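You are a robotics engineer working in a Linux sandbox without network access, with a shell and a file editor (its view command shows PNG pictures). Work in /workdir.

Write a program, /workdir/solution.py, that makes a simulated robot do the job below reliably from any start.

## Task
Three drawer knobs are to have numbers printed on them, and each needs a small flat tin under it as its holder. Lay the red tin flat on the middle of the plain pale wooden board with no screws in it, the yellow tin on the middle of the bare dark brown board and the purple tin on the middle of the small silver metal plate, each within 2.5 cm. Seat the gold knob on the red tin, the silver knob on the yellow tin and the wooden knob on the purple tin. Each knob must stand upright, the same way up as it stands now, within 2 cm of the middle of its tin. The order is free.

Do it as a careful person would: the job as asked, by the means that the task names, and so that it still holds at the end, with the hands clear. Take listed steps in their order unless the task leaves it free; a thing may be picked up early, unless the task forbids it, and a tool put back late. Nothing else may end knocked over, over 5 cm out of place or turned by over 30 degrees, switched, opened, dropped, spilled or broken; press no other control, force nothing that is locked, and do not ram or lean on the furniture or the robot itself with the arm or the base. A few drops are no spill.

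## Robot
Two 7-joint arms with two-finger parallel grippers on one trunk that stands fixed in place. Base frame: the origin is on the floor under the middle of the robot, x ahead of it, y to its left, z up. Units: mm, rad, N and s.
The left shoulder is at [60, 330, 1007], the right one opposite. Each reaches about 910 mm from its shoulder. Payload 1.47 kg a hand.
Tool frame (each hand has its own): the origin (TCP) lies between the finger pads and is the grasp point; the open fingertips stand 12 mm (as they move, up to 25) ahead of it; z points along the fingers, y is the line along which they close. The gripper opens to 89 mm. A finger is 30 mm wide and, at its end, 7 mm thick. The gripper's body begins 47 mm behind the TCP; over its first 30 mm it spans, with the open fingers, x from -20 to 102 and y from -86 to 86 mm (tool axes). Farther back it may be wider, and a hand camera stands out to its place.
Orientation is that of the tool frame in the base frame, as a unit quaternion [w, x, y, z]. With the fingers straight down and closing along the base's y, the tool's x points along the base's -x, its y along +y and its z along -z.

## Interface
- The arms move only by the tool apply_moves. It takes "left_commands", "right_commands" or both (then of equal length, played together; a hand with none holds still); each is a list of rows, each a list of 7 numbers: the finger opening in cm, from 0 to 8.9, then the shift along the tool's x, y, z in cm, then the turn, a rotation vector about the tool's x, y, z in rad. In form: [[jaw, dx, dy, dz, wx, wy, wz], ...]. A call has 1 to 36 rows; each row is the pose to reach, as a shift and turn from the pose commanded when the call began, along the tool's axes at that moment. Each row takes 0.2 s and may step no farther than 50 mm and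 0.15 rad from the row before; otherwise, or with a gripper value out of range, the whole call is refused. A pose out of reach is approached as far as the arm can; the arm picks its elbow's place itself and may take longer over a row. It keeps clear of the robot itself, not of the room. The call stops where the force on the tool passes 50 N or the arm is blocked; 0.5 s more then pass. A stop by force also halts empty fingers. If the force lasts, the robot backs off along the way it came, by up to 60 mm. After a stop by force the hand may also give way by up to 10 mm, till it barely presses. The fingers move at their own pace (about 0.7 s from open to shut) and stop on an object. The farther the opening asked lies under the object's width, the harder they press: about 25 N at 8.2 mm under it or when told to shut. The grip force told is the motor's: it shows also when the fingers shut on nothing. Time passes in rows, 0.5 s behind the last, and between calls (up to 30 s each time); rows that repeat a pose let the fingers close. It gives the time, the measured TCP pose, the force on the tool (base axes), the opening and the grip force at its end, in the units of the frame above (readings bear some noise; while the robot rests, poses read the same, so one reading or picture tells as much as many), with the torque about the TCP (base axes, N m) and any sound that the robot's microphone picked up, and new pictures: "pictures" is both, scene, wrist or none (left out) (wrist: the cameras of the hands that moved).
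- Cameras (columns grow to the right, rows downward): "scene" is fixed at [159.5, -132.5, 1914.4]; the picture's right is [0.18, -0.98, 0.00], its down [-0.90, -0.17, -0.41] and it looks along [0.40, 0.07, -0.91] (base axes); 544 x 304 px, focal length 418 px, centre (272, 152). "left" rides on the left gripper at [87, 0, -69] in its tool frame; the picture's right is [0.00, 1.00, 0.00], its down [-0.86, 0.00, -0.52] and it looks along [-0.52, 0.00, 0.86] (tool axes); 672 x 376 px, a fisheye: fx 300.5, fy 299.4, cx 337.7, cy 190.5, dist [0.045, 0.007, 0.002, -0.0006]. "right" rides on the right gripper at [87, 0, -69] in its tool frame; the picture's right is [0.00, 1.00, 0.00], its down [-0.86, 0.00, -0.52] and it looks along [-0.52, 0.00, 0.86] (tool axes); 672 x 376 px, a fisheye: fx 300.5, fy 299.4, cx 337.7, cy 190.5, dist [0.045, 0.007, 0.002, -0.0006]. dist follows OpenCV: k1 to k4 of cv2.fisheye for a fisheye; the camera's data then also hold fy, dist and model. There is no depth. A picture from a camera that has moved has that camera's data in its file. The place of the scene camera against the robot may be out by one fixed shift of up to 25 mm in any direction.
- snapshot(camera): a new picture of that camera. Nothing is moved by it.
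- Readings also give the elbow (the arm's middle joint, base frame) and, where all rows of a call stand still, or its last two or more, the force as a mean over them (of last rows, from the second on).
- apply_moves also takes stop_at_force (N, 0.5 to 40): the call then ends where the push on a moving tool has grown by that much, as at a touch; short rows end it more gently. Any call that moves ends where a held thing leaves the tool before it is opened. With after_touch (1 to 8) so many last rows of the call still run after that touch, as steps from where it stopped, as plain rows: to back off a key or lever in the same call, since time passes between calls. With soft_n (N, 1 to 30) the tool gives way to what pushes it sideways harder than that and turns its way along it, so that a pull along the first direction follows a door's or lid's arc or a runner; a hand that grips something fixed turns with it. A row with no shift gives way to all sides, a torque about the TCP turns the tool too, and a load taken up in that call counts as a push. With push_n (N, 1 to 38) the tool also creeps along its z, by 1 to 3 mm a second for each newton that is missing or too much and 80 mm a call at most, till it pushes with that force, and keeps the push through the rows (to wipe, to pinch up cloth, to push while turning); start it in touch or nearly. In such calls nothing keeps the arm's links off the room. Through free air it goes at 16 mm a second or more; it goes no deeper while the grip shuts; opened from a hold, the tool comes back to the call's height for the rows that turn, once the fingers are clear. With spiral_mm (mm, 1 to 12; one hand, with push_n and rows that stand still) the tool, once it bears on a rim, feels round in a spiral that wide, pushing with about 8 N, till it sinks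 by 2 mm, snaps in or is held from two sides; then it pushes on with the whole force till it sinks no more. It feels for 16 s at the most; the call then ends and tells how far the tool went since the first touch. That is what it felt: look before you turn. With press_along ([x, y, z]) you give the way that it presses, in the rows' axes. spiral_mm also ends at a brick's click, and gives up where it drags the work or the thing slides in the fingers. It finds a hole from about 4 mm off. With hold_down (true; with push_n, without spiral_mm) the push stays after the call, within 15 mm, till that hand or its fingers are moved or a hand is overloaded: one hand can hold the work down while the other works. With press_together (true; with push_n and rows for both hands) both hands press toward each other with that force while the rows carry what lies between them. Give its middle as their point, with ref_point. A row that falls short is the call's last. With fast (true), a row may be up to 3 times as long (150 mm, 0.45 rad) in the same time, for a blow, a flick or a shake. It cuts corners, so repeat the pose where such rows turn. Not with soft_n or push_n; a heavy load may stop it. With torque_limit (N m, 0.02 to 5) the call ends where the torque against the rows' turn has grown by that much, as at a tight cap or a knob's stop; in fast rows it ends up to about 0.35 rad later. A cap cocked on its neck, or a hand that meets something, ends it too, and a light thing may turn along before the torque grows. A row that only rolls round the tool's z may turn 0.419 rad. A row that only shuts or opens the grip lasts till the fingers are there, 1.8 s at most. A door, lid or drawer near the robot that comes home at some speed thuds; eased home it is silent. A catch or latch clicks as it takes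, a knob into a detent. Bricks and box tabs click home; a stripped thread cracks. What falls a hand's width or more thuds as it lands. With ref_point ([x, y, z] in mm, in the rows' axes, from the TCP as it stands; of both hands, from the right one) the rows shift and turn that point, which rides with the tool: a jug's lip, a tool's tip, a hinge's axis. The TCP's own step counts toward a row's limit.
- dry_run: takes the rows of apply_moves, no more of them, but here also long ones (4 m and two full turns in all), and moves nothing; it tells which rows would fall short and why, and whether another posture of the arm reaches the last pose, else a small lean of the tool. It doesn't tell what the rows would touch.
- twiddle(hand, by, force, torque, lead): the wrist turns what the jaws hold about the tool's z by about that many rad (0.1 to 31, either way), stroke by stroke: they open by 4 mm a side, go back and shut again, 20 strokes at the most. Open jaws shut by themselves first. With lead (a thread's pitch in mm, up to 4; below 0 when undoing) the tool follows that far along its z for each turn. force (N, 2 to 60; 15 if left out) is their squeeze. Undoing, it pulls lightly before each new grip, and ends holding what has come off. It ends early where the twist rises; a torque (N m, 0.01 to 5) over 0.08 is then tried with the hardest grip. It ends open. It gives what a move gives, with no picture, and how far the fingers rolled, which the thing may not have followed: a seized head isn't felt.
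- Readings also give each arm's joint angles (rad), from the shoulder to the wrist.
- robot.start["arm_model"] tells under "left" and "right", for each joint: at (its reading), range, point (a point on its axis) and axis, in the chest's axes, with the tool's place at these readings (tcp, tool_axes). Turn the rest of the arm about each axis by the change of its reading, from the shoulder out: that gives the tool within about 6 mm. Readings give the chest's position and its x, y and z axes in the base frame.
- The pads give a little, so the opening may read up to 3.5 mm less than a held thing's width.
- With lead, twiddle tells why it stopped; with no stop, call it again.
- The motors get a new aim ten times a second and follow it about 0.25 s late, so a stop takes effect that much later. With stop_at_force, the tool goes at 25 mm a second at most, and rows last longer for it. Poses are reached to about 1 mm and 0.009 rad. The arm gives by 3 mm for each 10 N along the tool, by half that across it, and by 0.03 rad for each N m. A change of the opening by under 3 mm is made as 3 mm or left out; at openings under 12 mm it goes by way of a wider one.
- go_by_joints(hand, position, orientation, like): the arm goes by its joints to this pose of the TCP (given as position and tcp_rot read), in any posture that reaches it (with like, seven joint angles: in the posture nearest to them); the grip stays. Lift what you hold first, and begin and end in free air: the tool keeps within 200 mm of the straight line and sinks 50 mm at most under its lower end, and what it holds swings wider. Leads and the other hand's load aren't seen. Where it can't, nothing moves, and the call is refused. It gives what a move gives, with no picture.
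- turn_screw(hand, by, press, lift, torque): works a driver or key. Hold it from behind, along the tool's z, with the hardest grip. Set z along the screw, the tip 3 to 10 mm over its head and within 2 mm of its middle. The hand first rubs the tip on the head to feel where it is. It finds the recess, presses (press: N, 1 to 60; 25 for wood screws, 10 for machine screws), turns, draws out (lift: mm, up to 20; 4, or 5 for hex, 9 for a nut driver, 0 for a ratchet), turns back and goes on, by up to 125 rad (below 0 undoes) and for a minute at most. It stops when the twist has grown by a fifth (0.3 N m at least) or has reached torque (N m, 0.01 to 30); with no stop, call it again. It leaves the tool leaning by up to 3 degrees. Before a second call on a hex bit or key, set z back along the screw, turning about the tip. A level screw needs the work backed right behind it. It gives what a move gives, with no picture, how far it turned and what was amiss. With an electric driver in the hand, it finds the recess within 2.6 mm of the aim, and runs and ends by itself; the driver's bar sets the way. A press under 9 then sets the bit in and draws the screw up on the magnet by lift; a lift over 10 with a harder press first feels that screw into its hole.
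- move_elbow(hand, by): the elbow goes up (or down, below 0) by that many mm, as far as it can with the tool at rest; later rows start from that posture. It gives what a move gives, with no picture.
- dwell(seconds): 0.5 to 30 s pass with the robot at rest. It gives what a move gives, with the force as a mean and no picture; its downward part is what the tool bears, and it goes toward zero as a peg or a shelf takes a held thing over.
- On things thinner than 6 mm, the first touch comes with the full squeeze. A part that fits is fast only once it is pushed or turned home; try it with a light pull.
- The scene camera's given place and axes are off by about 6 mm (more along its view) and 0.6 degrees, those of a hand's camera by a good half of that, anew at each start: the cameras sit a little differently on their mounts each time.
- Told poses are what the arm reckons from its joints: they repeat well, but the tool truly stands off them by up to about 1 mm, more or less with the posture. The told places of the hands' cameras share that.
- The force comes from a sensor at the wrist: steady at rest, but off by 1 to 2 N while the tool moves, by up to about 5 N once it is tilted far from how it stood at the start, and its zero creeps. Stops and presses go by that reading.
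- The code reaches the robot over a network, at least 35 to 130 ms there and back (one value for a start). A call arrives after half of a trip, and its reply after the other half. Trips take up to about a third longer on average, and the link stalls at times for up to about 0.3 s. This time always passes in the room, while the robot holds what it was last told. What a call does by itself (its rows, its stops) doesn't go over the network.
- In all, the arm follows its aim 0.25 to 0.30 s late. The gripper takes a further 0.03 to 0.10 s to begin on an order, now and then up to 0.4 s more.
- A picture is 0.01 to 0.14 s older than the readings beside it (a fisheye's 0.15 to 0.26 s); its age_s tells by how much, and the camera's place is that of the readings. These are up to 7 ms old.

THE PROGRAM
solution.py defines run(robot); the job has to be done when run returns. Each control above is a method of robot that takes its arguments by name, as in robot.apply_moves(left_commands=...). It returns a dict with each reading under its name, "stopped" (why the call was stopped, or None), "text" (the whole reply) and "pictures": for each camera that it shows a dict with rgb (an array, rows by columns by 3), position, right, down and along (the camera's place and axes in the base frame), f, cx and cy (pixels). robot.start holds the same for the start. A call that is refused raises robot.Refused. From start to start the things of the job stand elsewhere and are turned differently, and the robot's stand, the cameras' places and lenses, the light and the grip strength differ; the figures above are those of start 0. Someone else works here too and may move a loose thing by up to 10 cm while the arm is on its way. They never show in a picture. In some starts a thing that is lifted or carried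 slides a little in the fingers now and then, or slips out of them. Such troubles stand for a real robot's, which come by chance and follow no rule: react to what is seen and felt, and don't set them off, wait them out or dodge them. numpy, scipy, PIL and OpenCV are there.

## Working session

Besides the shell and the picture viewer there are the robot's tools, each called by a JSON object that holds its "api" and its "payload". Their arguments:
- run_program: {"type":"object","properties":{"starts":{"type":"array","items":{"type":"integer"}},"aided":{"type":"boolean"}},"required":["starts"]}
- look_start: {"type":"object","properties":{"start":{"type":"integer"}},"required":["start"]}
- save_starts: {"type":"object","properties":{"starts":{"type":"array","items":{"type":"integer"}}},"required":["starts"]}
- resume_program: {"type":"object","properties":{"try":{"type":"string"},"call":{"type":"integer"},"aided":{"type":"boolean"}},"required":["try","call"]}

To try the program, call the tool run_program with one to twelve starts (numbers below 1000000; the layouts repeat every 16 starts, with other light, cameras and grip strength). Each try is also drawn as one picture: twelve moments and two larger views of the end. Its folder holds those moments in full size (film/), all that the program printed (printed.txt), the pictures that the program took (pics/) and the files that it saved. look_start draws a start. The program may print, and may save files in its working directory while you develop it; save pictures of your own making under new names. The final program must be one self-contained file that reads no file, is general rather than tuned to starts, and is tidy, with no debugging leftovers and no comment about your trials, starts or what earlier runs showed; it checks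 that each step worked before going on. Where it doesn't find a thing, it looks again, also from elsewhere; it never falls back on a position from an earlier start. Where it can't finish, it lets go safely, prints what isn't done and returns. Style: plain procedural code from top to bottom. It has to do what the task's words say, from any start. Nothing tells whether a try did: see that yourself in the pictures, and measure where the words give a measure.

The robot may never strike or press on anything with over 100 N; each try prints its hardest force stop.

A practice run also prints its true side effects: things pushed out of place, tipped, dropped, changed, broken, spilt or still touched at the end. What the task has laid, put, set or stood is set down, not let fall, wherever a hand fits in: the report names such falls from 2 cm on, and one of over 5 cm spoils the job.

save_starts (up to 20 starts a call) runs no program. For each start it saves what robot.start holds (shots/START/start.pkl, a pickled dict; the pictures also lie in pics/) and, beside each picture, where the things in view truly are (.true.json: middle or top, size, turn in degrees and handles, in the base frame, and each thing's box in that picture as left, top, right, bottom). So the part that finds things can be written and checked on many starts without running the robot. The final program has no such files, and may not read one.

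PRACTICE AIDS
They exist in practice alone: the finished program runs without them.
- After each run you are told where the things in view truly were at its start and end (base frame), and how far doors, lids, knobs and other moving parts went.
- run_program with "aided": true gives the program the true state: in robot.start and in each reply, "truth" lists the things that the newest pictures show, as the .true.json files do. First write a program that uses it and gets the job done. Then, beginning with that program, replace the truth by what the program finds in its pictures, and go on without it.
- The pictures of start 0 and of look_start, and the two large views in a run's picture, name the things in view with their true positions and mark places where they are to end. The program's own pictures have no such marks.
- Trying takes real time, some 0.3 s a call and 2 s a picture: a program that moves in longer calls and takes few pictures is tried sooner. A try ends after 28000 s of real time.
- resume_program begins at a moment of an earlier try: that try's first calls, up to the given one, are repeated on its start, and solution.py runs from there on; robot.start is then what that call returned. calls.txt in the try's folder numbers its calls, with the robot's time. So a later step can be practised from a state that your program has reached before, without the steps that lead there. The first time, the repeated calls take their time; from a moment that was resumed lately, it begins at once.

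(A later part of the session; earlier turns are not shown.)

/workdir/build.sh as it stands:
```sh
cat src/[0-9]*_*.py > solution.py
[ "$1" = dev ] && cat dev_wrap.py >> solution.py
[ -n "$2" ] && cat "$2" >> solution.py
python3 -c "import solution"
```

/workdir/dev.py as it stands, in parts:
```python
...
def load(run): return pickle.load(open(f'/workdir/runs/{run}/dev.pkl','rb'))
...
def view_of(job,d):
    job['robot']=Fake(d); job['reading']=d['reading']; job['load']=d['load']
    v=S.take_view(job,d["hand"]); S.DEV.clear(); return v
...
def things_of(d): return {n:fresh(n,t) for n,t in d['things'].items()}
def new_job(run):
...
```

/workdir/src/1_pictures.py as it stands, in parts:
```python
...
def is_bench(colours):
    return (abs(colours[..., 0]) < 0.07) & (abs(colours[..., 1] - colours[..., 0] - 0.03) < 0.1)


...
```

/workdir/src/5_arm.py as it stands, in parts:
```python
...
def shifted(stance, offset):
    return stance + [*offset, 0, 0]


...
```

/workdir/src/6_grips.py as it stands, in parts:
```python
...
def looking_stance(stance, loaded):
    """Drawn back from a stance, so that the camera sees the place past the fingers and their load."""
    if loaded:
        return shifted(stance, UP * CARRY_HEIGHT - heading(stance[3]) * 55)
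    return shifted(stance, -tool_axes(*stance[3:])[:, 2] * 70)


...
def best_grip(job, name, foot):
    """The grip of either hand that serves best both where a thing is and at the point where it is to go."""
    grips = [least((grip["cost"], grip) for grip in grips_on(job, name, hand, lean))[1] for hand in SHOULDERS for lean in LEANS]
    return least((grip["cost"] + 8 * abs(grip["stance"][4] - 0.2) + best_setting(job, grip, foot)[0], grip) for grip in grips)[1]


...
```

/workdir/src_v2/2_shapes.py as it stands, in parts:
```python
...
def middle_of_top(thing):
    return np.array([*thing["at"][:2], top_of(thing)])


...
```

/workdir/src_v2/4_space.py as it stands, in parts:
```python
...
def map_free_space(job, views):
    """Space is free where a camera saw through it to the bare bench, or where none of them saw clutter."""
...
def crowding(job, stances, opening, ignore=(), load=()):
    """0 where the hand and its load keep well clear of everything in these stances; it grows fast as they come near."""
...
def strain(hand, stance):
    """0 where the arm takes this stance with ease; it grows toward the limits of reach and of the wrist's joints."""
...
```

```bash
cd /workdir && cat src/7_*.py; cat dev_wrap.py
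```

```text
# ---------------------------------------------------------------- looking

def bring(job, hand, stance, opening=OPEN):
    """Brings an empty hand to a stance, with the other one out of its way; tells whether it got there."""
    if job["working"] not in (None, hand):
        travel(job, job["working"], rest_stance(job["working"]))
    job["working"] = hand
    return travel(job, hand, stance, opening)


def view_from(job, hand, stance):
    bring(job, hand, stance)
    return take_view(job, hand)


def survey(job):
    """Pictures the bench's front strip from above, finds the things and maps the free space.

    While a thing is missing, each survey looks from other spots. One that fell is sought in what has changed.
    """
    depth, shift = SURVEY_LINES[job["vain surveys"] % len(SURVEY_LINES)]
    views = []
    for along in np.linspace(450, -450, 7) * (-1 if job["working"] == "right" else 1) + shift:
        spot = bench_point(job, depth, along)
        hand = min(SHOULDERS, key=lambda side: np.linalg.norm(spot - SHOULDERS[side]))
        view = view_from(job, hand, high_stance(job, hand, spot))
        first = job["first views"].setdefault((depth, along), view)
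        if first is not view:
            change = (abs(view["colours"] - first["colours"])[..., :3] > [0.07, 0.07, 0.14]).any(axis=2)
            view["changed"] = ndimage.binary_opening(change, np.ones((3, 3)))
        views.append(view)
    for name, thing in job["things"].items():
        if thing["at"] is None:
            locate(job, name, views, 0.35)
        elif not (thing["fallen"] or locate(job, name, views, 0.35) or locate(job, name, views, 0.55, span=None)):
            thing.update(dict(at=None) if thing["kind"] == "board" else dict(fallen=True))
    job["vain surveys"] = job["vain surveys"] + 1 if len(others_than(job)) < len(THINGS) else 0
    map_free_space(job, views)


# ---------------------------------------------------------------- taking and setting down

def holds(job):
    load = job["load"]
    return load is not None and job["reading"][load["hand"] + "_opening"] > load["width"] - 6


def take(job, grip):
    """From its looking stance, lowers the open fingers round a thing, shuts them on it and lifts it."""
    hand, stance, thing = grip["hand"], grip["stance"], job["things"][grip["name"]]
    above = shifted(stance, UP * 35)
    if not move(job, hand, [above], grip["opening"], step=15):
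        return False
    move(job, hand, [stance], step=5, stop_at_force=6)
    width = set_fingers(job, hand, 0) if stance_of(job, hand)[2] < stance[2] + 6 else 0
    if width < 8 or not thing["fallen"] and abs(width - grip["width"]) > 4:
        set_fingers(job, hand, grip["opening"])
        move(job, hand, [above], step=10)
        thing["fallen"] = True
        return False
    job["load"] = dict(grip, width=width)
    return move(job, hand, [shifted(stance, UP * CARRY_HEIGHT)], step=8) and holds(job)


def lower(job, stance):
    """Lowers the load toward a stance; tells whether it was felt to come to rest while still held."""
    hand = job["load"]["hand"]
    for _ in range(2):
        if move(job, hand, [shifted(stance, -UP * 6)], step=1.5, stop_at_force=2.5) or not holds(job):
            return False
        if stance_of(job, hand)[2] < stance[2] + 3:
            break
    return True


def let_go(job, foot):
    """Opens the fingers over this point and draws them up clear."""
    load, job["load"] = job["load"], None
    stance, thing = stance_of(job, load["hand"]), job["things"][load["name"]]
    thing.update(at=foot, yaw=thing["yaw"] + stance[3] - load["stance"][3], lying=None)
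    set_fingers(job, load["hand"], min(load["width"] + 20, OPEN))
    move(job, load["hand"], [shifted(stance, UP * 35)], step=8)


def free_hand(job):
    """After a failed step: a load that is still held is set down where it was taken; either way it has to be looked at."""
    load = job["load"]
    if holds(job):
        travel(job, load["hand"], shifted(load["stance"], UP * CARRY_HEIGHT))
    if holds(job):
        here = stance_of(job, load["hand"])
        lower(job, shifted(here, UP * (load["stance"][2] - here[2])))
    job["things"][load["name"]]["fallen"] = True
    let_go(job, np.array([*stance_of(job, load["hand"])[:2], BENCH_Z]))


# ---------------------------------------------------------------- the job

def pick(job, name):
    """Looks at a thing from close by, following it if it has been moved, and takes it."""
    thing, support = job["things"][name], job["things"][GOALS[name]]
    for _ in range(4):
        grip, expected = best_grip(job, name, middle_of_top(support)), thing["at"]
        hand, (yaw, lean) = grip["hand"], grip["stance"][3:]
        if not (bring(job, hand, looking_stance(grip["stance"], False), grip["opening"]) and recognise(job, name, [take_view(job, hand)])):
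            return False
        grips = [(each["cost"], each) for each in grips_on(job, name, hand, lean) if abs(each["stance"][3] - yaw) < 0.22]
        if grips and np.linalg.norm(thing["at"] - expected) < 12:
            return take(job, least(grips)[1])
    return False


def place(job, name):
    """Carries the load to its support, looks where that is now, sets the load on its middle and looks at the result."""
    thing, support, hand = job["things"][name], job["things"][GOALS[name]], job["load"]["hand"]
    for _ in range(4):
        stance, expected = best_setting(job, job["load"], middle_of_top(support))[1], support["at"]
        if not (travel(job, hand, looking_stance(stance, True)) and holds(job)):
            return False
        views = [take_view(job, hand)]
        if not (move(job, hand, [shifted(stance, UP * CARRY_HEIGHT)], step=12) and holds(job)
                and recognise(job, GOALS[name], views + [take_view(job, hand)])):
            return False
        if np.linalg.norm(support["at"] - expected) < 20:
            break
    else:
        return False
    foot = middle_of_top(support)
    stance = setting_stance(job["load"], foot, *stance[3:])
    if not (move(job, hand, [shifted(stance, UP * CARRY_HEIGHT)], step=12) and lower(job, stance)):
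        return False
    let_go(job, foot)
    move(job, hand, [looking_stance(stance, False)], step=15)
    thing["fallen"] = not locate(job, name, [take_view(job, hand)], 0.5) or np.linalg.norm(thing["at"] - foot) > 9
    return not thing["fallen"]


def stand_up(job, name):
    """Looks how a fallen thing lies and, unless it is upright, turns it toward upright on a bare spot of the bench."""
    thing = job["things"][name]
    if not fit_pose(job, name, [view_from(job, hand, stance) for hand, stance in stances_around(job, thing["at"])]):
        thing.update(at=None, lying=None)
        return False
    if thing["lying"][1][2, 2] > np.cos(np.radians(8 if thing["kind"] == "tin" else 30)):
        thing.update(fallen=False, lying=None)
        return True
    grip, spot, stance = best_turn(job, name)
    if not (bring(job, grip["hand"], looking_stance(grip["stance"], False), grip["opening"]) and take(job, grip)
            and travel(job, grip["hand"], shifted(stance, UP * CARRY_HEIGHT)) and lower(job, stance)):
        return False
    let_go(job, spot)
    return True


def is_done(job, name):
    thing, support = job["things"][name], job["things"][GOALS[name]]
    if thing["at"] is None or support["at"] is None or thing["fallen"] or support["fallen"]:
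        return False
    miss = thing["at"] - middle_of_top(support)
    return np.linalg.norm(miss[:2]) < (17 if thing["kind"] == "tin" else 13) and abs(miss[2]) < 4


def next_due(job):
    """The first thing that is yet to be moved, is known where it is and has its support ready; else None."""
    for name, support in GOALS.items():
        thing = job["things"][name]
        ready = is_done(job, support) if support in GOALS else job["things"][support]["at"] is not None
        if ready and thing["at"] is not None and thing["tries"] < MOST_TRIES and not is_done(job, name):
            return name
    return None


def stack_all(job):
    """Moves what is due, and surveys after any failed step and at the end, till a survey leaves nothing to do."""
    for _ in range(MOST_SURVEYS):
        survey(job)
        if next_due(job) is None and not 0 < job["vain surveys"] <= len(SURVEY_LINES):
            return
        while name := next_due(job):
            thing = job["things"][name]
            thing["tries"] += 1
            if not (stand_up(job, name) if thing["fallen"] else pick(job, name) and place(job, name)):
                job["failed aims"].append(job["aim"])
                thing["fallen"] = thing["fallen"] or thing["tries"] > 1
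                if job["load"]:
                    free_hand(job)
                break


def run(robot):
    scene = dict(robot.start["pictures"]["scene"])
    scene["colours"] = log_colours(scene["rgb"])
    scene["colours"] -= bench_colour(scene["colours"])
    inward, edge = find_front_edge(scene)
    job = {
        "robot": robot, "reading": robot.start, "inward": inward, "edge": edge,
        "things": {name: dict(spec, solid=solid_of(spec), at=None, yaw=0.0, fallen=False, lying=None, tries=0)
                   for name, spec in THINGS.items()},
        "working": None, "load": None, "opening": dict.fromkeys(SHOULDERS, OPEN), "posture": {}, "aim": None, "failed aims": [],
        "vain surveys": 0, "first views": {}, "bench colour": {},
        "brightest": {hand: robot.start["pictures"][hand]["rgb"].max(axis=2) for hand in SHOULDERS},
    }
    map_free_space(job, [])
    try:
        for hand in SHOULDERS:
            start, rest = stance_of(job, hand), rest_stance(hand)
            move(job, hand, [shifted(start, UP * (rest[2] - start[2])), rest])
            job["posture"][hand] = job["reading"][hand + "_joint angles"]
        stack_all(job)
    except robot.Refused as refusal:
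        print("A move was refused:", refusal)
        if job["load"]:
            free_hand(job)
    if job["working"]:
        travel(job, job["working"], rest_stance(job["working"]))
    for name, support in GOALS.items():
        if not is_done(job, name):
            print(f"Not done: the {name} is not on the middle of the {support}.")


# ---- dev only: logging wrappers
import pickle, copy
DEV, LOG, STATE = [], [], dict(tag=None, q=[])
def log(*a): LOG.append(" ".join(map(str, a)))
def _wrap(name, before=None, after=None):
    inner = globals()[name]
    def outer(*a, **k):
        memo = before and before(*a, **k)
        result = inner(*a, **k)
        if after: after(result, memo, *a, **k)
        return result
    globals()[name] = outer
def _tag(kind): return lambda job, name=None, *a, **k: STATE.update(tag=(kind, GOALS[name] if kind == "place" else name))
class _Spy:
    def __init__(s, robot, job): s.robot, s.job = robot, job
    def snapshot(s, camera):
        reply, job = s.robot.snapshot(camera=camera), s.job
        job["truth"] = reply.get("truth")
        DEV.append(dict(view=dict(reply["pictures"][camera]), hand=camera, truth=reply.get("truth"), reading={k: v for k, v in job["reading"].items() if k != "pictures"},
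                        load=copy.deepcopy(job["load"]), things=copy.deepcopy(job["things"]), tag=STATE["tag"]))
        return reply
def _spy(job, hand): job["robot"] = _Spy(job["robot"], job)
def _unspy(r, m, job, hand): job["robot"] = job["robot"].robot
_wrap("take_view", _spy, _unspy)
_wrap("quality", after=lambda r, m, *a: STATE["q"].append(r))
def _located(r, last, job, name, views, needed, span=140):
    t = job["things"][name]; t["quality"] = q = max(STATE["q"] + [0])
    d = np.linalg.norm(t["at"] - last) if last is not None and t["at"] is not None else 0
    if not r or d > 12 or q < 0.5: log("   LOCATE", STATE["tag"], name, r, "q %.2f need %.2f moved %.0f" % (q, needed, d), last if last is None else last.round(), t["at"] if t["at"] is None else t["at"].round())
_wrap("locate", lambda job, name, *a, **k: (STATE.update(q=[]), job["things"][name]["at"])[1], _located)
def _posed(r, m, job, name, views):
    t = job["things"][name]; t["quality"] = STATE["q"][-1]
    log("   POSE", name, r, "q %.2f" % t["quality"], *([t["lying"][0].round(), "tilt", round(np.degrees(np.arccos(min(t["lying"][1][2, 2], 1))))] if r else []))
_wrap("fit_pose", after=_posed)
_wrap("survey", _tag("survey"), lambda r, m, job: log("survey q", [round(float(t.get("quality", 0)), 2) for t in job["things"].values()], [n for n, t in job["things"].items() if t["at"] is None or t["fallen"]]))
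def _failed(r, m, job, name):
    if not r: log("   FAILED", name, STATE["tag"], job["reading"]["stopped"], [job["reading"][h + "_opening"] for h in SHOULDERS])
_wrap("pick", _tag("pick"), _failed); _wrap("place", _tag("place"), _failed); _wrap("stand_up", _tag("around"), _failed)
_wrap("let_go", lambda job, foot: STATE.update(tag=("check", job["load"]["name"])))
_wrap("best_grip", after=lambda g, m, job, name, foot: log("plan", name, g["hand"], round(g["cost"]), np.degrees(g["stance"][3:]).round(), g["opening"]))
_wrap("best_turn", after=lambda r, m, job, name: (STATE.update(tag=("turn", name)), log("   TURN", r[0]["hand"], round(r[0]["cost"]), np.degrees([*r[0]["stance"][3:], *r[2][3:]]).round(), r[1].round())))
_wrap("lower", after=lambda r, m, job, stance: log("   set", r, np.degrees(stance[3:]).round(), (stance_of(job, job["load"]["hand"]) - stance)[:3].round(1)))
_wrap("untangle", lambda job, hand: log("   UNTANGLE", job["reading"][hand + "_joint angles"]))
_wrap("travel", after=lambda r, m, job, hand, goal, *a: r or log("   SHORT", hand, STATE["tag"], goal[:3].round(), np.degrees(goal[3:]).round(), (stance_of(job, hand) - goal).round(2), job["reading"]["stopped"], job["reading"][hand + "_joint angles"]))
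_run = run
def run(robot):
    try:
        _run(robot)
    finally:
        pickle.dump(DEV, open("dev.pkl", "wb"))
        open("log.txt", "w").write("\n".join(LOG))
```

```bash
cd /workdir && ls runs | tail -30 && grep -h "^plan" runs/01[1-6]*/log.txt | awk '{print $5}' | sort -n | tail -15 | tr '\n' ' '; echo; grep -h "TURN" runs/01[1-6]*/log.txt | awk '{print $3}' | sort -n | tail -15 | tr '\n' ' '; echo; cat check.py; cat runs/016*76*/log.txt | tail -70
```

```text
009_start44
009_start45
009_start47
010_start49
010_start54
011_start36
011_start45
011_start52
011_start59
012_start64
012_start65
012_start66
012_start67
013_start0
014_start64
014_start69
014_start71
014_start74
015_start200
015_start201
015_start202
015_start203
015_start204
015_start205
015_start206
015_start207
016_start75
016_start76
016_start81
016_start83
69 90 90 106 163 199 231 467 515 545 619 650 678 687 4491 
23 27 32 44 47 52 63 85 111 117 166 168 313 399 12803 
"""unusual log lines of runs"""
import sys,glob,re
for p in sorted(glob.glob('/workdir/runs/*/log.txt')):
    run=p.split('/')[-2]
    if not any(run.startswith(a) for a in sys.argv[1:]): continue
    L=open(p).read().split('\n'); Q=[[float(x) for x in re.findall(r'-?\d\.\d+',l)] for l in L if l.startswith('survey')]
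    print('==',run,'surveys',len(Q),'min q first',min(Q[0]),'last',min(Q[-1]))
    for l in L:
        if l.startswith(('plan','   set True','survey')) or l.startswith('   SHORT') and 'left the tool' in l: continue
        print(re.sub(r'stopped in row (\d+) \(\w+ hand\): the held thing left the tool.*',r'SLIP \1',l)[:170])
plan gold knob right 3 [11. 22.] 49
DROPPED gold knob [555. -73. 924.]
survey q [0.86, 0.92, 0.88, 0.89, 0.86, 0.84, 0.95, 0.86, 0.75] ['gold knob']
   POSE gold knob False q -0.00 | true [479.0, -282.0, 894.0] 0
   FAILED gold knob ('around', 'gold knob') None [88.8, 88.4]
   LOCATE ('survey', None) gold knob True q 0.39 need 0.35 moved 0 None [735.  57. 880.]
survey q [0.88, 0.92, 0.87, 0.89, 0.87, 0.84, 0.39, 0.85, 0.75] ['gold knob']
   POSE gold knob False q 0.31 | true [479.0, -282.0, 894.0] 0
   FAILED gold knob ('around', 'gold knob') None [88.8, 88.4]
   LOCATE ('survey', None) gold knob True q 0.38 need 0.35 moved 0 None [736.  60. 880.]
survey q [0.86, 0.92, 0.87, 0.85, 0.86, 0.83, 0.38, 0.85, 0.73] ['gold knob']
   UNTANGLE [-1.791, -0.656, 2.281, 1.681, -0.061, 0.377, 0.81]
   POSE gold knob False q 0.27 | true [479.0, -282.0, 894.0] 0
   FAILED gold knob ('around', 'gold knob') None [88.8, 88.4]
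   LOCATE ('survey', None) gold knob False q 0.29 need 0.35 moved 0 None None
survey q [0.87, 0.92, 0.88, 0.89, 0.88, 0.83, 0.29, 0.87, 0.75] ['gold knob']
plan silver knob right 3 [21. 15.] 49
DROPPED silver knob [ 516. -276.  919.]
   LOCATE ('survey', None) gold knob True q 0.38 need 0.35 moved 0 None [742.  33. 880.]
survey q [0.86, 0.93, 0.87, 0.87, 0.87, 0.83, 0.38, 0.95, 0.73] ['gold knob', 'silver knob']
   POSE gold knob False q 0.31 | true [265.0, -465.0, 14.0] 180
   FAILED gold knob ('around', 'gold knob') None [88.8, 88.8]
   LOCATE ('survey', None) gold knob False q 0.16 need 0.35 moved 0 None None
survey q [0.87, 0.92, 0.88, 0.89, 0.87, 0.84, 0.16, 0.95, 0.74] ['gold knob', 'silver knob']
   POSE silver knob False q 0.03 | true [265.0, -465.0, 14.0] 180
   FAILED silver knob ('around', 'silver knob') None [88.8, 88.8]
   LOCATE ('survey', None) gold knob False q 0.23 need 0.35 moved 0 None None
   LOCATE ('survey', None) silver knob False q 0.22 need 0.35 moved 0 None None
survey q [0.86, 0.93, 0.85, 0.87, 0.89, 0.84, 0.23, 0.22, 0.72] ['gold knob', 'silver knob']
plan wooden knob left 3 [-25.  22.] 57.5
DROPPED wooden knob [546. 152. 906.]
   LOCATE ('survey', None) gold knob False q 0.30 need 0.35 moved 0 None None
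   LOCATE ('survey', None) silver knob True q 0.45 need 0.35 moved 0 None [ 763. -600.  880.]
survey q [0.85, 0.92, 0.88, 0.87, 0.83, 0.82, 0.3, 0.45, 0.87] ['gold knob', 'silver knob', 'wooden knob']
   UNTANGLE [-2.656, -0.539, 2.3, 1.799, -0.3, 0.354, 0.99]
   POSE silver knob True q 0.41 [ 762. -654.  900.] tilt 71 | true [265.0, -465.0, 14.0] 180
   TURN right 12803 [ -84.    5. -106.  -35.] [ 585. -480.  880.]
   SHORT right ('turn', 'silver knob') [ 763. -663.  978.] [-84.   5.] [-6.592e+01  1.313e+01 -1.460e+00  6.000e-02  7.000e-02] None [-0.459, 1.051, 0.157, 0.436, -0.265, 1.573, 1.009]
   FAILED silver knob ('turn', 'silver knob') None [88.8, 50.1]
   LOCATE ('survey', None) gold knob True q 0.42 need 0.35 moved 0 None [736.  54. 880.]
survey q [0.87, 0.92, 0.87, 0.89, 0.87, 0.84, 0.42, 0.41, 0.87] ['gold knob', 'silver knob', 'wooden knob']
   POSE gold knob False q 0.26 | true [265.0, -465.0, 14.0] 180
   FAILED gold knob ('around', 'gold knob') None [88.8, 88.8]
   LOCATE ('survey', None) gold knob False q 0.30 need 0.35 moved 0 None None
survey q [0.88, 0.93, 0.9, 0.89, 0.86, 0.83, 0.3, 0.41, 0.87] ['gold knob', 'silver knob', 'wooden knob']
   SHORT right ('around', 'silver knob') [ 753. -641. 1004.] [125.  -8.] [-78.57  46.09  37.07  -0.41   0.08] None [-0.384, 0.918, -0.016, 0.459, -0.037, 1.735, -2.18]
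   SHORT right ('around', 'silver knob') [ 753. -641. 1004.] [125.  -8.] [-77.17  45.99  34.97  -0.4    0.08] None [-0.382, 0.939, -0.026, 0.428, -0.03, 1.744, -2.189]
   SHORT right ('around', 'silver knob') [ 751. -638. 1003.] [-55.  10.] [-75.78  42.2   34.07   2.7   -0.23] None [-0.382, 1.002, -0.035, 0.316, -0.021, 1.794, -2.149]
   POSE silver knob False q 0.30 | true [265.0, -465.0, 14.0] 180
   FAILED silver knob ('around', 'silver knob') None [88.8, 88.8]
   LOCATE ('survey', None) gold knob False q 0.22 need 0.35 moved 0 None None
   LOCATE ('survey', None) silver knob False q 0.00 need 0.35 moved 0 None None
survey q [0.87, 0.93, 0.87, 0.88, 0.89, 0.84, 0.22, 0.0, 0.87] ['gold knob', 'silver knob', 'wooden knob']
   POSE wooden knob True q 0.55 [469. 153. 893.] tilt 63 | true [471.0, 152.0, 893.0] 69
   TURN left 4 [ -2. -15.  84.  48.] [545. 280. 880.]
   set True [84. 48.] [-0.1  0.2 -0.3]
   POSE wooden knob True q 0.74 [543. 280. 895.] tilt 15 | true [545.0, 279.0, 893.0] 0
plan wooden knob right 3 [52. 30.] 57.5
   set True [58. 30.] [0.1 0.2 0.5]
   LOCATE ('survey', None) gold knob False q 0.17 need 0.35 moved 0 None None
   LOCATE ('survey', None) silver knob False q 0.00 need 0.35 moved 0 None None
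survey q [0.85, 0.92, 0.86, 0.85, 0.84, 0.77, 0.17, 0.0, 0.75] ['gold knob', 'silver knob']
   LOCATE ('survey', None) gold knob True q 0.35 need 0.35 moved 0 None [734.  54. 880.]
   LOCATE ('survey', None) silver knob False q 0.00 need 0.35 moved 0 None None
survey q [0.87, 0.92, 0.87, 0.89, 0.86, 0.79, 0.35, 0.0, 0.76] ['gold knob', 'silver knob']
   POSE gold knob False q 0.32 | true [265.0, -465.0, 14.0] 180
   FAILED gold knob ('around', 'gold knob') None [88.8, 88.8]
   LOCATE ('survey', None) gold knob False q 0.30 need 0.35 moved 0 None None
   LOCATE ('survey', None) silver knob False q 0.27 need 0.35 moved 0 None None
survey q [0.85, 0.94, 0.87, 0.88, 0.89, 0.8, 0.3, 0.27, 0.75] ['gold knob', 'silver knob']
```

```bash
cd /workdir && grep -H "^plan" runs/01[1-6]*/log.txt | awk '$5>400' ; grep -h -B6 -A6 " 4491 " runs/01*/log.txt; cat dev.py; cat test_find.py
```

```text
runs/011_start59/log.txt:plan purple tin left 515 [43. 30.] 63
runs/014_start69/log.txt:plan purple tin left 687 [-18.  30.] 79
runs/015_start201/log.txt:plan purple tin left 4491 [27. 30.] 74
runs/015_start203/log.txt:plan purple tin left 619 [44. 30.] 63
runs/016_start75/log.txt:plan purple tin left 467 [44. 30.] 74
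runs/016_start76/log.txt:plan purple tin left 650 [33. 30.] 63
runs/016_start83/log.txt:plan purple tin left 545 [-5. 30.] 74
runs/016_start83/log.txt:plan silver knob right 678 [53. 30.] 38
survey q [0.88, 0.96, 0.93, 0.85, 0.92, 0.77, 0.92, 0.78, 0.72] ['yellow tin']
   UNTANGLE [-1.721, -0.937, 2.431, 1.155, 0.946, 0.501, -0.487]
   UNTANGLE [2.306, 0.808, -2.909, 2.063, 0.349, 1.618, -0.59]
   POSE yellow tin True q 0.81 [ 553. -408.  887.] tilt 0
plan yellow tin right 6 [-55.  30.] 74
   set True [-23.  30.] [ 0.7 -0.4  0.4]
plan purple tin left 4491 [27. 30.] 74
   set True [-45.  30.] [-0.1  0.   0.2]
plan gold knob left 2 [-39.   8.] 49
   SHORT left ('place', 'red tin') [606.  89. 984.] [-57.   8.] [-119.34 -133.84  -21.64    0.28    0.  ] stopped in row 4 (left hand): the held thing left the tool; the commanded pose is now the measured one [1.0, 0.237, -0.304, 1.808, 0.08, 0.967, -0.042]
   FAILED gold knob ('place', 'red tin') stopped in row 4 (left hand): the held thing left the tool; the commanded pose is now the measured one [0.0, 66.0]
survey q [0.88, 0.95, 0.85, 0.85, 0.81, 0.8, 0.96, 0.77, 0.7] ['gold knob']
   POSE gold knob True q 0.89 [538. -76. 894.] tilt 0
import pickle,numpy as np,cv2,importlib,sys
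import solution as S
def load(run): return pickle.load(open(f'/workdir/runs/{run}/dev.pkl','rb'))
class Fake:
    def __init__(s,d): s.d=d
    def snapshot(s,camera): return dict(pictures={camera:s.d['view']},truth=s.d['truth'])
def view_of(job,d):
    job['robot']=Fake(d); job['reading']=d['reading']; job['load']=d['load']
    v=S.take_view(job,d["hand"]); S.DEV.clear(); return v
def fresh(n,t={}): return dict(S.THINGS[n],solid=S.solid_of(S.THINGS[n]),at=t.get('at'),yaw=t.get('yaw',0.),fallen=t.get('fallen',False),lying=t.get('lying'))
def things_of(d): return {n:fresh(n,t) for n,t in d['things'].items()}
def new_job(run):
    v=None
    import json
    cam=json.load(open(f'/workdir/runs/{run}/pics/000_scene.json')); cam={k:(np.array(x) if isinstance(x,list) else x) for k,x in cam.items()}
    cam['rgb']=cv2.imread(f'/workdir/runs/{run}/pics/000_scene.png')[:,:,::-1]
    c=S.log_colours(cam['rgb']); cam['colours']=c-S.bench_colour(c)
    job={'bench colour':{},'things':{n:fresh(n) for n,sp in S.THINGS.items()},'load':None}
    job['inward'],job['edge']=S.find_front_edge(cam); job['scene']=cam
    job['brightest']={h:cv2.imread(f'/workdir/runs/{run}/pics/000_{h}.png').max(2) for h in ('left','right')}
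    return job
import glob,os,json
LABEL=lambda n:{"pale board":"trim board","dark board":"walnut board","metal plate":"aluminum plate","wooden knob":"knob"}.get(n,"seed tin" if "tin" in n else "spare drawer knob")
def true_of(d,n,guess=None):
    same=[t for t in d['truth'] if t['name']==LABEL(n)]
    g=guess if guess is not None else d['things'][n]['at']
    if d['load'] and d['load']['name']==n: g=np.array(d['reading'][d['hand']+'_position'])
    if not same: return None
    t=min(same,key=lambda t:np.linalg.norm(np.array(t['centre'][:2])-g[:2]))
    if np.linalg.norm(np.array(t['centre'][:2])-g[:2])>60: return None
    return dict(S.THINGS[n],at=np.array([*t['centre'][:2],t['foot_top_z'][0]]),yaw=np.radians(t['yaw']+(90 if 'tin' in n else 0)),tilt=t['tilt'])
RUNS=sorted(p.split('/')[-2] for p in glob.glob('/workdir/runs/*/dev.pkl'))
def nsurvey(D): return min(7,next(i for i,d in enumerate(D) if d['tag'][0]!='survey'))
from dev import *
import copy,time,multiprocessing as mp
np.set_printoptions(precision=1,suppress=True,linewidth=200)
runs=[r for r in RUNS if any(r.startswith(a) for a in sys.argv[1:] or ('007','008','009'))]
def one(run):
    cv2.setNumThreads(1); R=[]
    def rec(kind,n,ok,th,t,i):
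        if t is None: return
        e=th['at']-t['at'] if ok else np.full(3,99.); ey=0 if t['kind']=='knob' else np.degrees(S.wrap(th['yaw']-t['yaw'],np.pi))
        R.append((kind,n,np.linalg.norm(e),abs(ey),th['quality'],run,i))
    D=load(run); job=new_job(run); V=[view_of(job,d) for d in D]; N=nsurvey(D); job['load']=None
    first=lambda ts:([x for x in ts if x]+[None])[0]
    for n in S.THINGS:
        ok=S.locate(job,n,V[:N],.35); rec('first',n,ok,job['things'][n],first([true_of(d,n,D[N]['things'][n]['at']) for d in D[:N]]),0)
    for i,d in enumerate(D):
        if d['tag'][0] not in ('pick','place','check'): continue
        job['things']=things_of(d); job['load']=d['load']; n=d['tag'][1]
        t=true_of(d,n); ok=S.locate(job,n,[V[i]],.55); rec(d['tag'][0],n,ok,job['things'][n],t,i)
    job['things']=things_of(D[-1]); job['load']=None
    for n in S.THINGS:
        t=first([true_of(d,n) for d in D[-N:]]); ok=S.locate(job,n,V[-N:],.35); rec('last',n,ok,job['things'][n],t,-1)
    return R
R=sum(mp.Pool().map(one,runs),[])
for r in sorted(R,key=lambda r:-max(r[2]/9,r[3]/5,.45/max(r[4],.01)))[:14]: print(r[5],r[6],r[0],r[1],'e%.0f y%.0f q%.2f'%r[2:5])
for kind in ('first','pick','place','check','last'):
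    print(kind,'; '.join('%s e%.1f/%.1f y%.0f q%.2f'%(n[:6]+n[-4:],np.median(a[:,0]),a[:,0].max(),a[:,1].max(),a[:,2].min()) for n in S.THINGS for a in [np.array([r[2:5] for r in R if r[:2]==(kind,n)])] if len(a)))
```

```bash
cd /workdir && cut -c1-200 runs/015_start201/log.txt | head -40; cat slices.py; ls runs/015_start201
```

```text
survey q [0.88, 0.95, 0.91, 0.63, 0.84, 0.74, 0.92, 0.78, 0.71] []
plan red tin right 21 [ 1. 30.] 89.0
   SHORT right ('place', 'pale board') [589.   8. 958.] [33. 30.] [-1.    0.25 14.91 -0.   -0.  ] stopped in row 11 (right hand): the held thing left the tool; the commanded pose is now the measured o
   FAILED red tin ('place', 'pale board') stopped in row 11 (right hand): the held thing left the tool; the commanded pose is now the measured one [88.7, 0.0]
survey q [0.76, 0.95, 0.92, 0.93, 0.83, 0.75, 0.93, 0.78, 0.67] ['red tin']
   POSE red tin True q 0.84 [571.  20. 918.] tilt 1
plan red tin left 5 [-51.  15.] 74
   set True [-27.  15.] [ 0.5 -0.2  0.6]
plan yellow tin right 8 [90. 30.] 74
   FAILED yellow tin ('pick', 'yellow tin') stopped in row 4 (right hand): the held thing left the tool; the commanded pose is now the measured one [66.0, 0.0]
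survey q [0.88, 0.95, 0.92, 0.88, 0.71, 0.75, 0.93, 0.78, 0.7] ['yellow tin']
   POSE yellow tin True q 0.81 [ 528. -268.  888.] tilt 1
plan yellow tin right 8 [-89.  30.] 74
   SHORT right ('place', 'dark board') [ 638. -412.  956.] [-8. 30.] [-2.438e+01  2.100e-01 -1.150e+00  0.000e+00 -1.000e-02] stopped in row 22 (right hand): the held thing left the tool; the commande
   FAILED yellow tin ('place', 'dark board') stopped in row 22 (right hand): the held thing left the tool; the commanded pose is now the measured one [88.7, 0.0]
survey q [0.87, 0.95, 0.92, 0.88, 0.94, 0.75, 0.92, 0.8, 0.7] ['yellow tin']
   POSE yellow tin True q 0.88 [ 578. -414.  887.] tilt 1
plan yellow tin right 69 [80. 30.] 79
   SHORT right ('place', 'dark board') [ 631. -412.  953.] [-8. 30.] [-75.56  -2.79 -25.29   0.46   0.  ] stopped in row 15 (right hand): the held thing left the tool; the commanded pose is now the me
   FAILED yellow tin ('place', 'dark board') stopped in row 15 (right hand): the held thing left the tool; the commanded pose is now the measured one [88.7, 10.9]
survey q [0.88, 0.96, 0.93, 0.85, 0.92, 0.77, 0.92, 0.78, 0.72] ['yellow tin']
   UNTANGLE [-1.721, -0.937, 2.431, 1.155, 0.946, 0.501, -0.487]
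   UNTANGLE [2.306, 0.808, -2.909, 2.063, 0.349, 1.618, -0.59]
   POSE yellow tin True q 0.81 [ 553. -408.  887.] tilt 0
plan yellow tin right 6 [-55.  30.] 74
   set True [-23.  30.] [ 0.7 -0.4  0.4]
plan purple tin left 4491 [27. 30.] 74
   set True [-45.  30.] [-0.1  0.   0.2]
plan gold knob left 2 [-39.   8.] 49
   SHORT left ('place', 'red tin') [606.  89. 984.] [-57.   8.] [-119.34 -133.84  -21.64    0.28    0.  ] stopped in row 4 (left hand): the held thing left the tool; the commanded pose is now the meas
   FAILED gold knob ('place', 'red tin') stopped in row 4 (left hand): the held thing left the tool; the commanded pose is now the measured one [0.0, 66.0]
survey q [0.88, 0.95, 0.85, 0.85, 0.81, 0.8, 0.96, 0.77, 0.7] ['gold knob']
   POSE gold knob True q 0.89 [538. -76. 894.] tilt 0
plan gold knob left 2 [-40.  15.] 49
   set True [-27.  15.] [-0.1 -0.  -0. ]
plan silver knob right 90 [65. 30.] 49
   FAILED silver knob ('pick', 'silver knob') stopped in row 4 (right hand): the held thing left the tool; the commanded pose is now the measured one [40.8, 0.0]
survey q [0.88, 0.94, 0.86, 0.83, 0.82, 0.83, 0.83, 0.95, 0.7] ['silver knob']
   POSE silver knob True q 0.85 [ 696. -101.  895.] tilt 2
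plan silver knob right 199 [-40.  30.] 38
from simplan import *
run=sys.argv[1]; job=simulate(run,True); dist=clutter(run); ims=[]
for h in (4,6,9,13,18,23):
    r=job['room'][35:95,30:150,h]; t=np.min(list(dist(S.VOXELS[35:95,30:150,h]).values()),0)
    im=np.full(r.shape+(3,),255,np.uint8); im[r<0]=(120,120,120); im[(t<5)&(r<0)]=(0,150,0); im[(t<5)&(r>0)]=(0,0,255)
    im=cv2.resize(im[::-1,::-1],None,fx=4,fy=4,interpolation=0); cv2.putText(im,str(h*10),(5,230),0,.6,(0,0,0),2); ims.append(im)
cv2.imwrite('v/t.png',np.vstack([np.hstack(ims[i:i+2]) for i in (0,2,4)]))
calls.txt
dev.pkl
film
film.png
log.txt
pics
printed.txt
solution.py
```

```bash
cd /workdir && sh build.sh dev && cat > t201.py <<'E'
from dev import *
np.set_printoptions(precision=1,suppress=True,linewidth=200)
run='015_start201'
D=load(run); job=new_job(run)
i=next(i for i,d in enumerate(D) if d['tag']==('pick','purple tin'))
sv=[k for k in range(i) if D[k]['tag'][0]=='survey']
groups=[sv[k:k+7] for k in range(0,len(sv),7)]
V={k:view_of(job,D[k]) for k in sv}
job['failed aims']=[]; job['load']=None
for g in groups:
    job['things']=things_of(D[g[-1]+1])
    S.map_free_space(job,[V[k] for k in g])
    job['things']=things_of(D[i])
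    gr=S.best_grip(job,'purple tin',S.middle_of_top(job['things']['metal plate']))
    print(g[0],gr['hand'],round(gr['cost']),gr['stance'],np.degrees(gr['stance'][3:]),gr['opening'])
for n,t in job['things'].items(): print(n,t['at'],np.degrees(t['yaw']).round())
st=gr['stance']
for s in [st,S.shifted(st,S.UP*35),S.looking_stance(st,False)]:
    print(S.crowding(job,[s],gr['opening'],list(job['things'])),S.crowding(job,[s],gr['opening'],['purple tin']),S.strain(gr['hand'],s))
print(job['inward'],job['edge'])
cv2.imwrite('v/t.png',np.hstack([D[i]['view']['rgb'][:,:,::-1],cv2.resize(job['scene']['rgb'][:,:,::-1],(672,376))]))
E
python3 t201.py
```

```text
0 left 414 [641.  387.8 908.4  -1.1   0.5] [-63.2  30. ] 79
8 left 435 [641.  387.8 908.4  -1.1   0.5] [-63.2  30. ] 79
23 left 121 [644.6 380.7 908.4  -1.1   0.5] [-63.2  30. ] 89.0
34 left 1791 [634.5 371.  910.6   0.5   0.5] [26.8 30. ] 63
45 left 4454 [641.7 374.6 910.6   0.5   0.5] [26.8 30. ] 74
pale board [640.   41.5 880. ] 1.0
dark board [ 699. -423.  880.] 96.0
metal plate [555.  326.5 880. ] 87.0
red tin [637.   41.5 910. ] 153.0
yellow tin [ 701.5 -424.   905. ] 157.0
purple tin [646.5 377.  880. ] 27.0
gold knob [541.  -59.5 880. ] -7.0
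silver knob [697.5 -98.5 880. ] 31.0
wooden knob [502.5 217.  880. ] 4.0
1637.9488168962419 1637.9488168962419 10.228182354018145
1953.3436556867407 1953.3436556867407 0
408.2663582273442 408.2663582273442 0
0.0 490.0
```

```bash
cd /workdir && cat >> t201.py <<'E'
ims=[]
for g in (groups[0],groups[2],groups[-1]):
    job['things']=things_of(D[g[-1]+1]); S.map_free_space(job,[V[k] for k in g]); row=[]
    for h in (5,10,16):
        r=job['room'][35:95,30:150,h]
        im=np.full(r.shape+(3,),255,np.uint8); im[r<0]=(120,120,120)
        im[int(64.6-35),int((377+900)/10-30)]=(255,0,255)
        im=cv2.resize(im[::-1,::-1],None,fx=4,fy=4,interpolation=0); cv2.putText(im,str(h*10),(5,230),0,.6,(0,0,0),2); row.append(im)
    ims.append(np.hstack(row))
cv2.imwrite('v/t.png',np.vstack(ims))
rows=[]
for g in (groups[0],groups[-1]):
    ks=sorted(g,key=lambda k:-D[k]['view']['position'][1])[:2]
    a=[]
    for k in ks:
        im=D[k]['view']['rgb'][:,:,::-1].copy(); m=~S.is_bench(V[k]['colours'])&~V[k]['hidden']; im[m]=(im[m]*0.6+np.array([100,0,0])).astype(np.uint8); a.append(im)
    rows.append(np.hstack(a))
cv2.imwrite('v/u.png',np.vstack(rows))
E
python3 t201.py >/dev/null
```

```text
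(no output)
```

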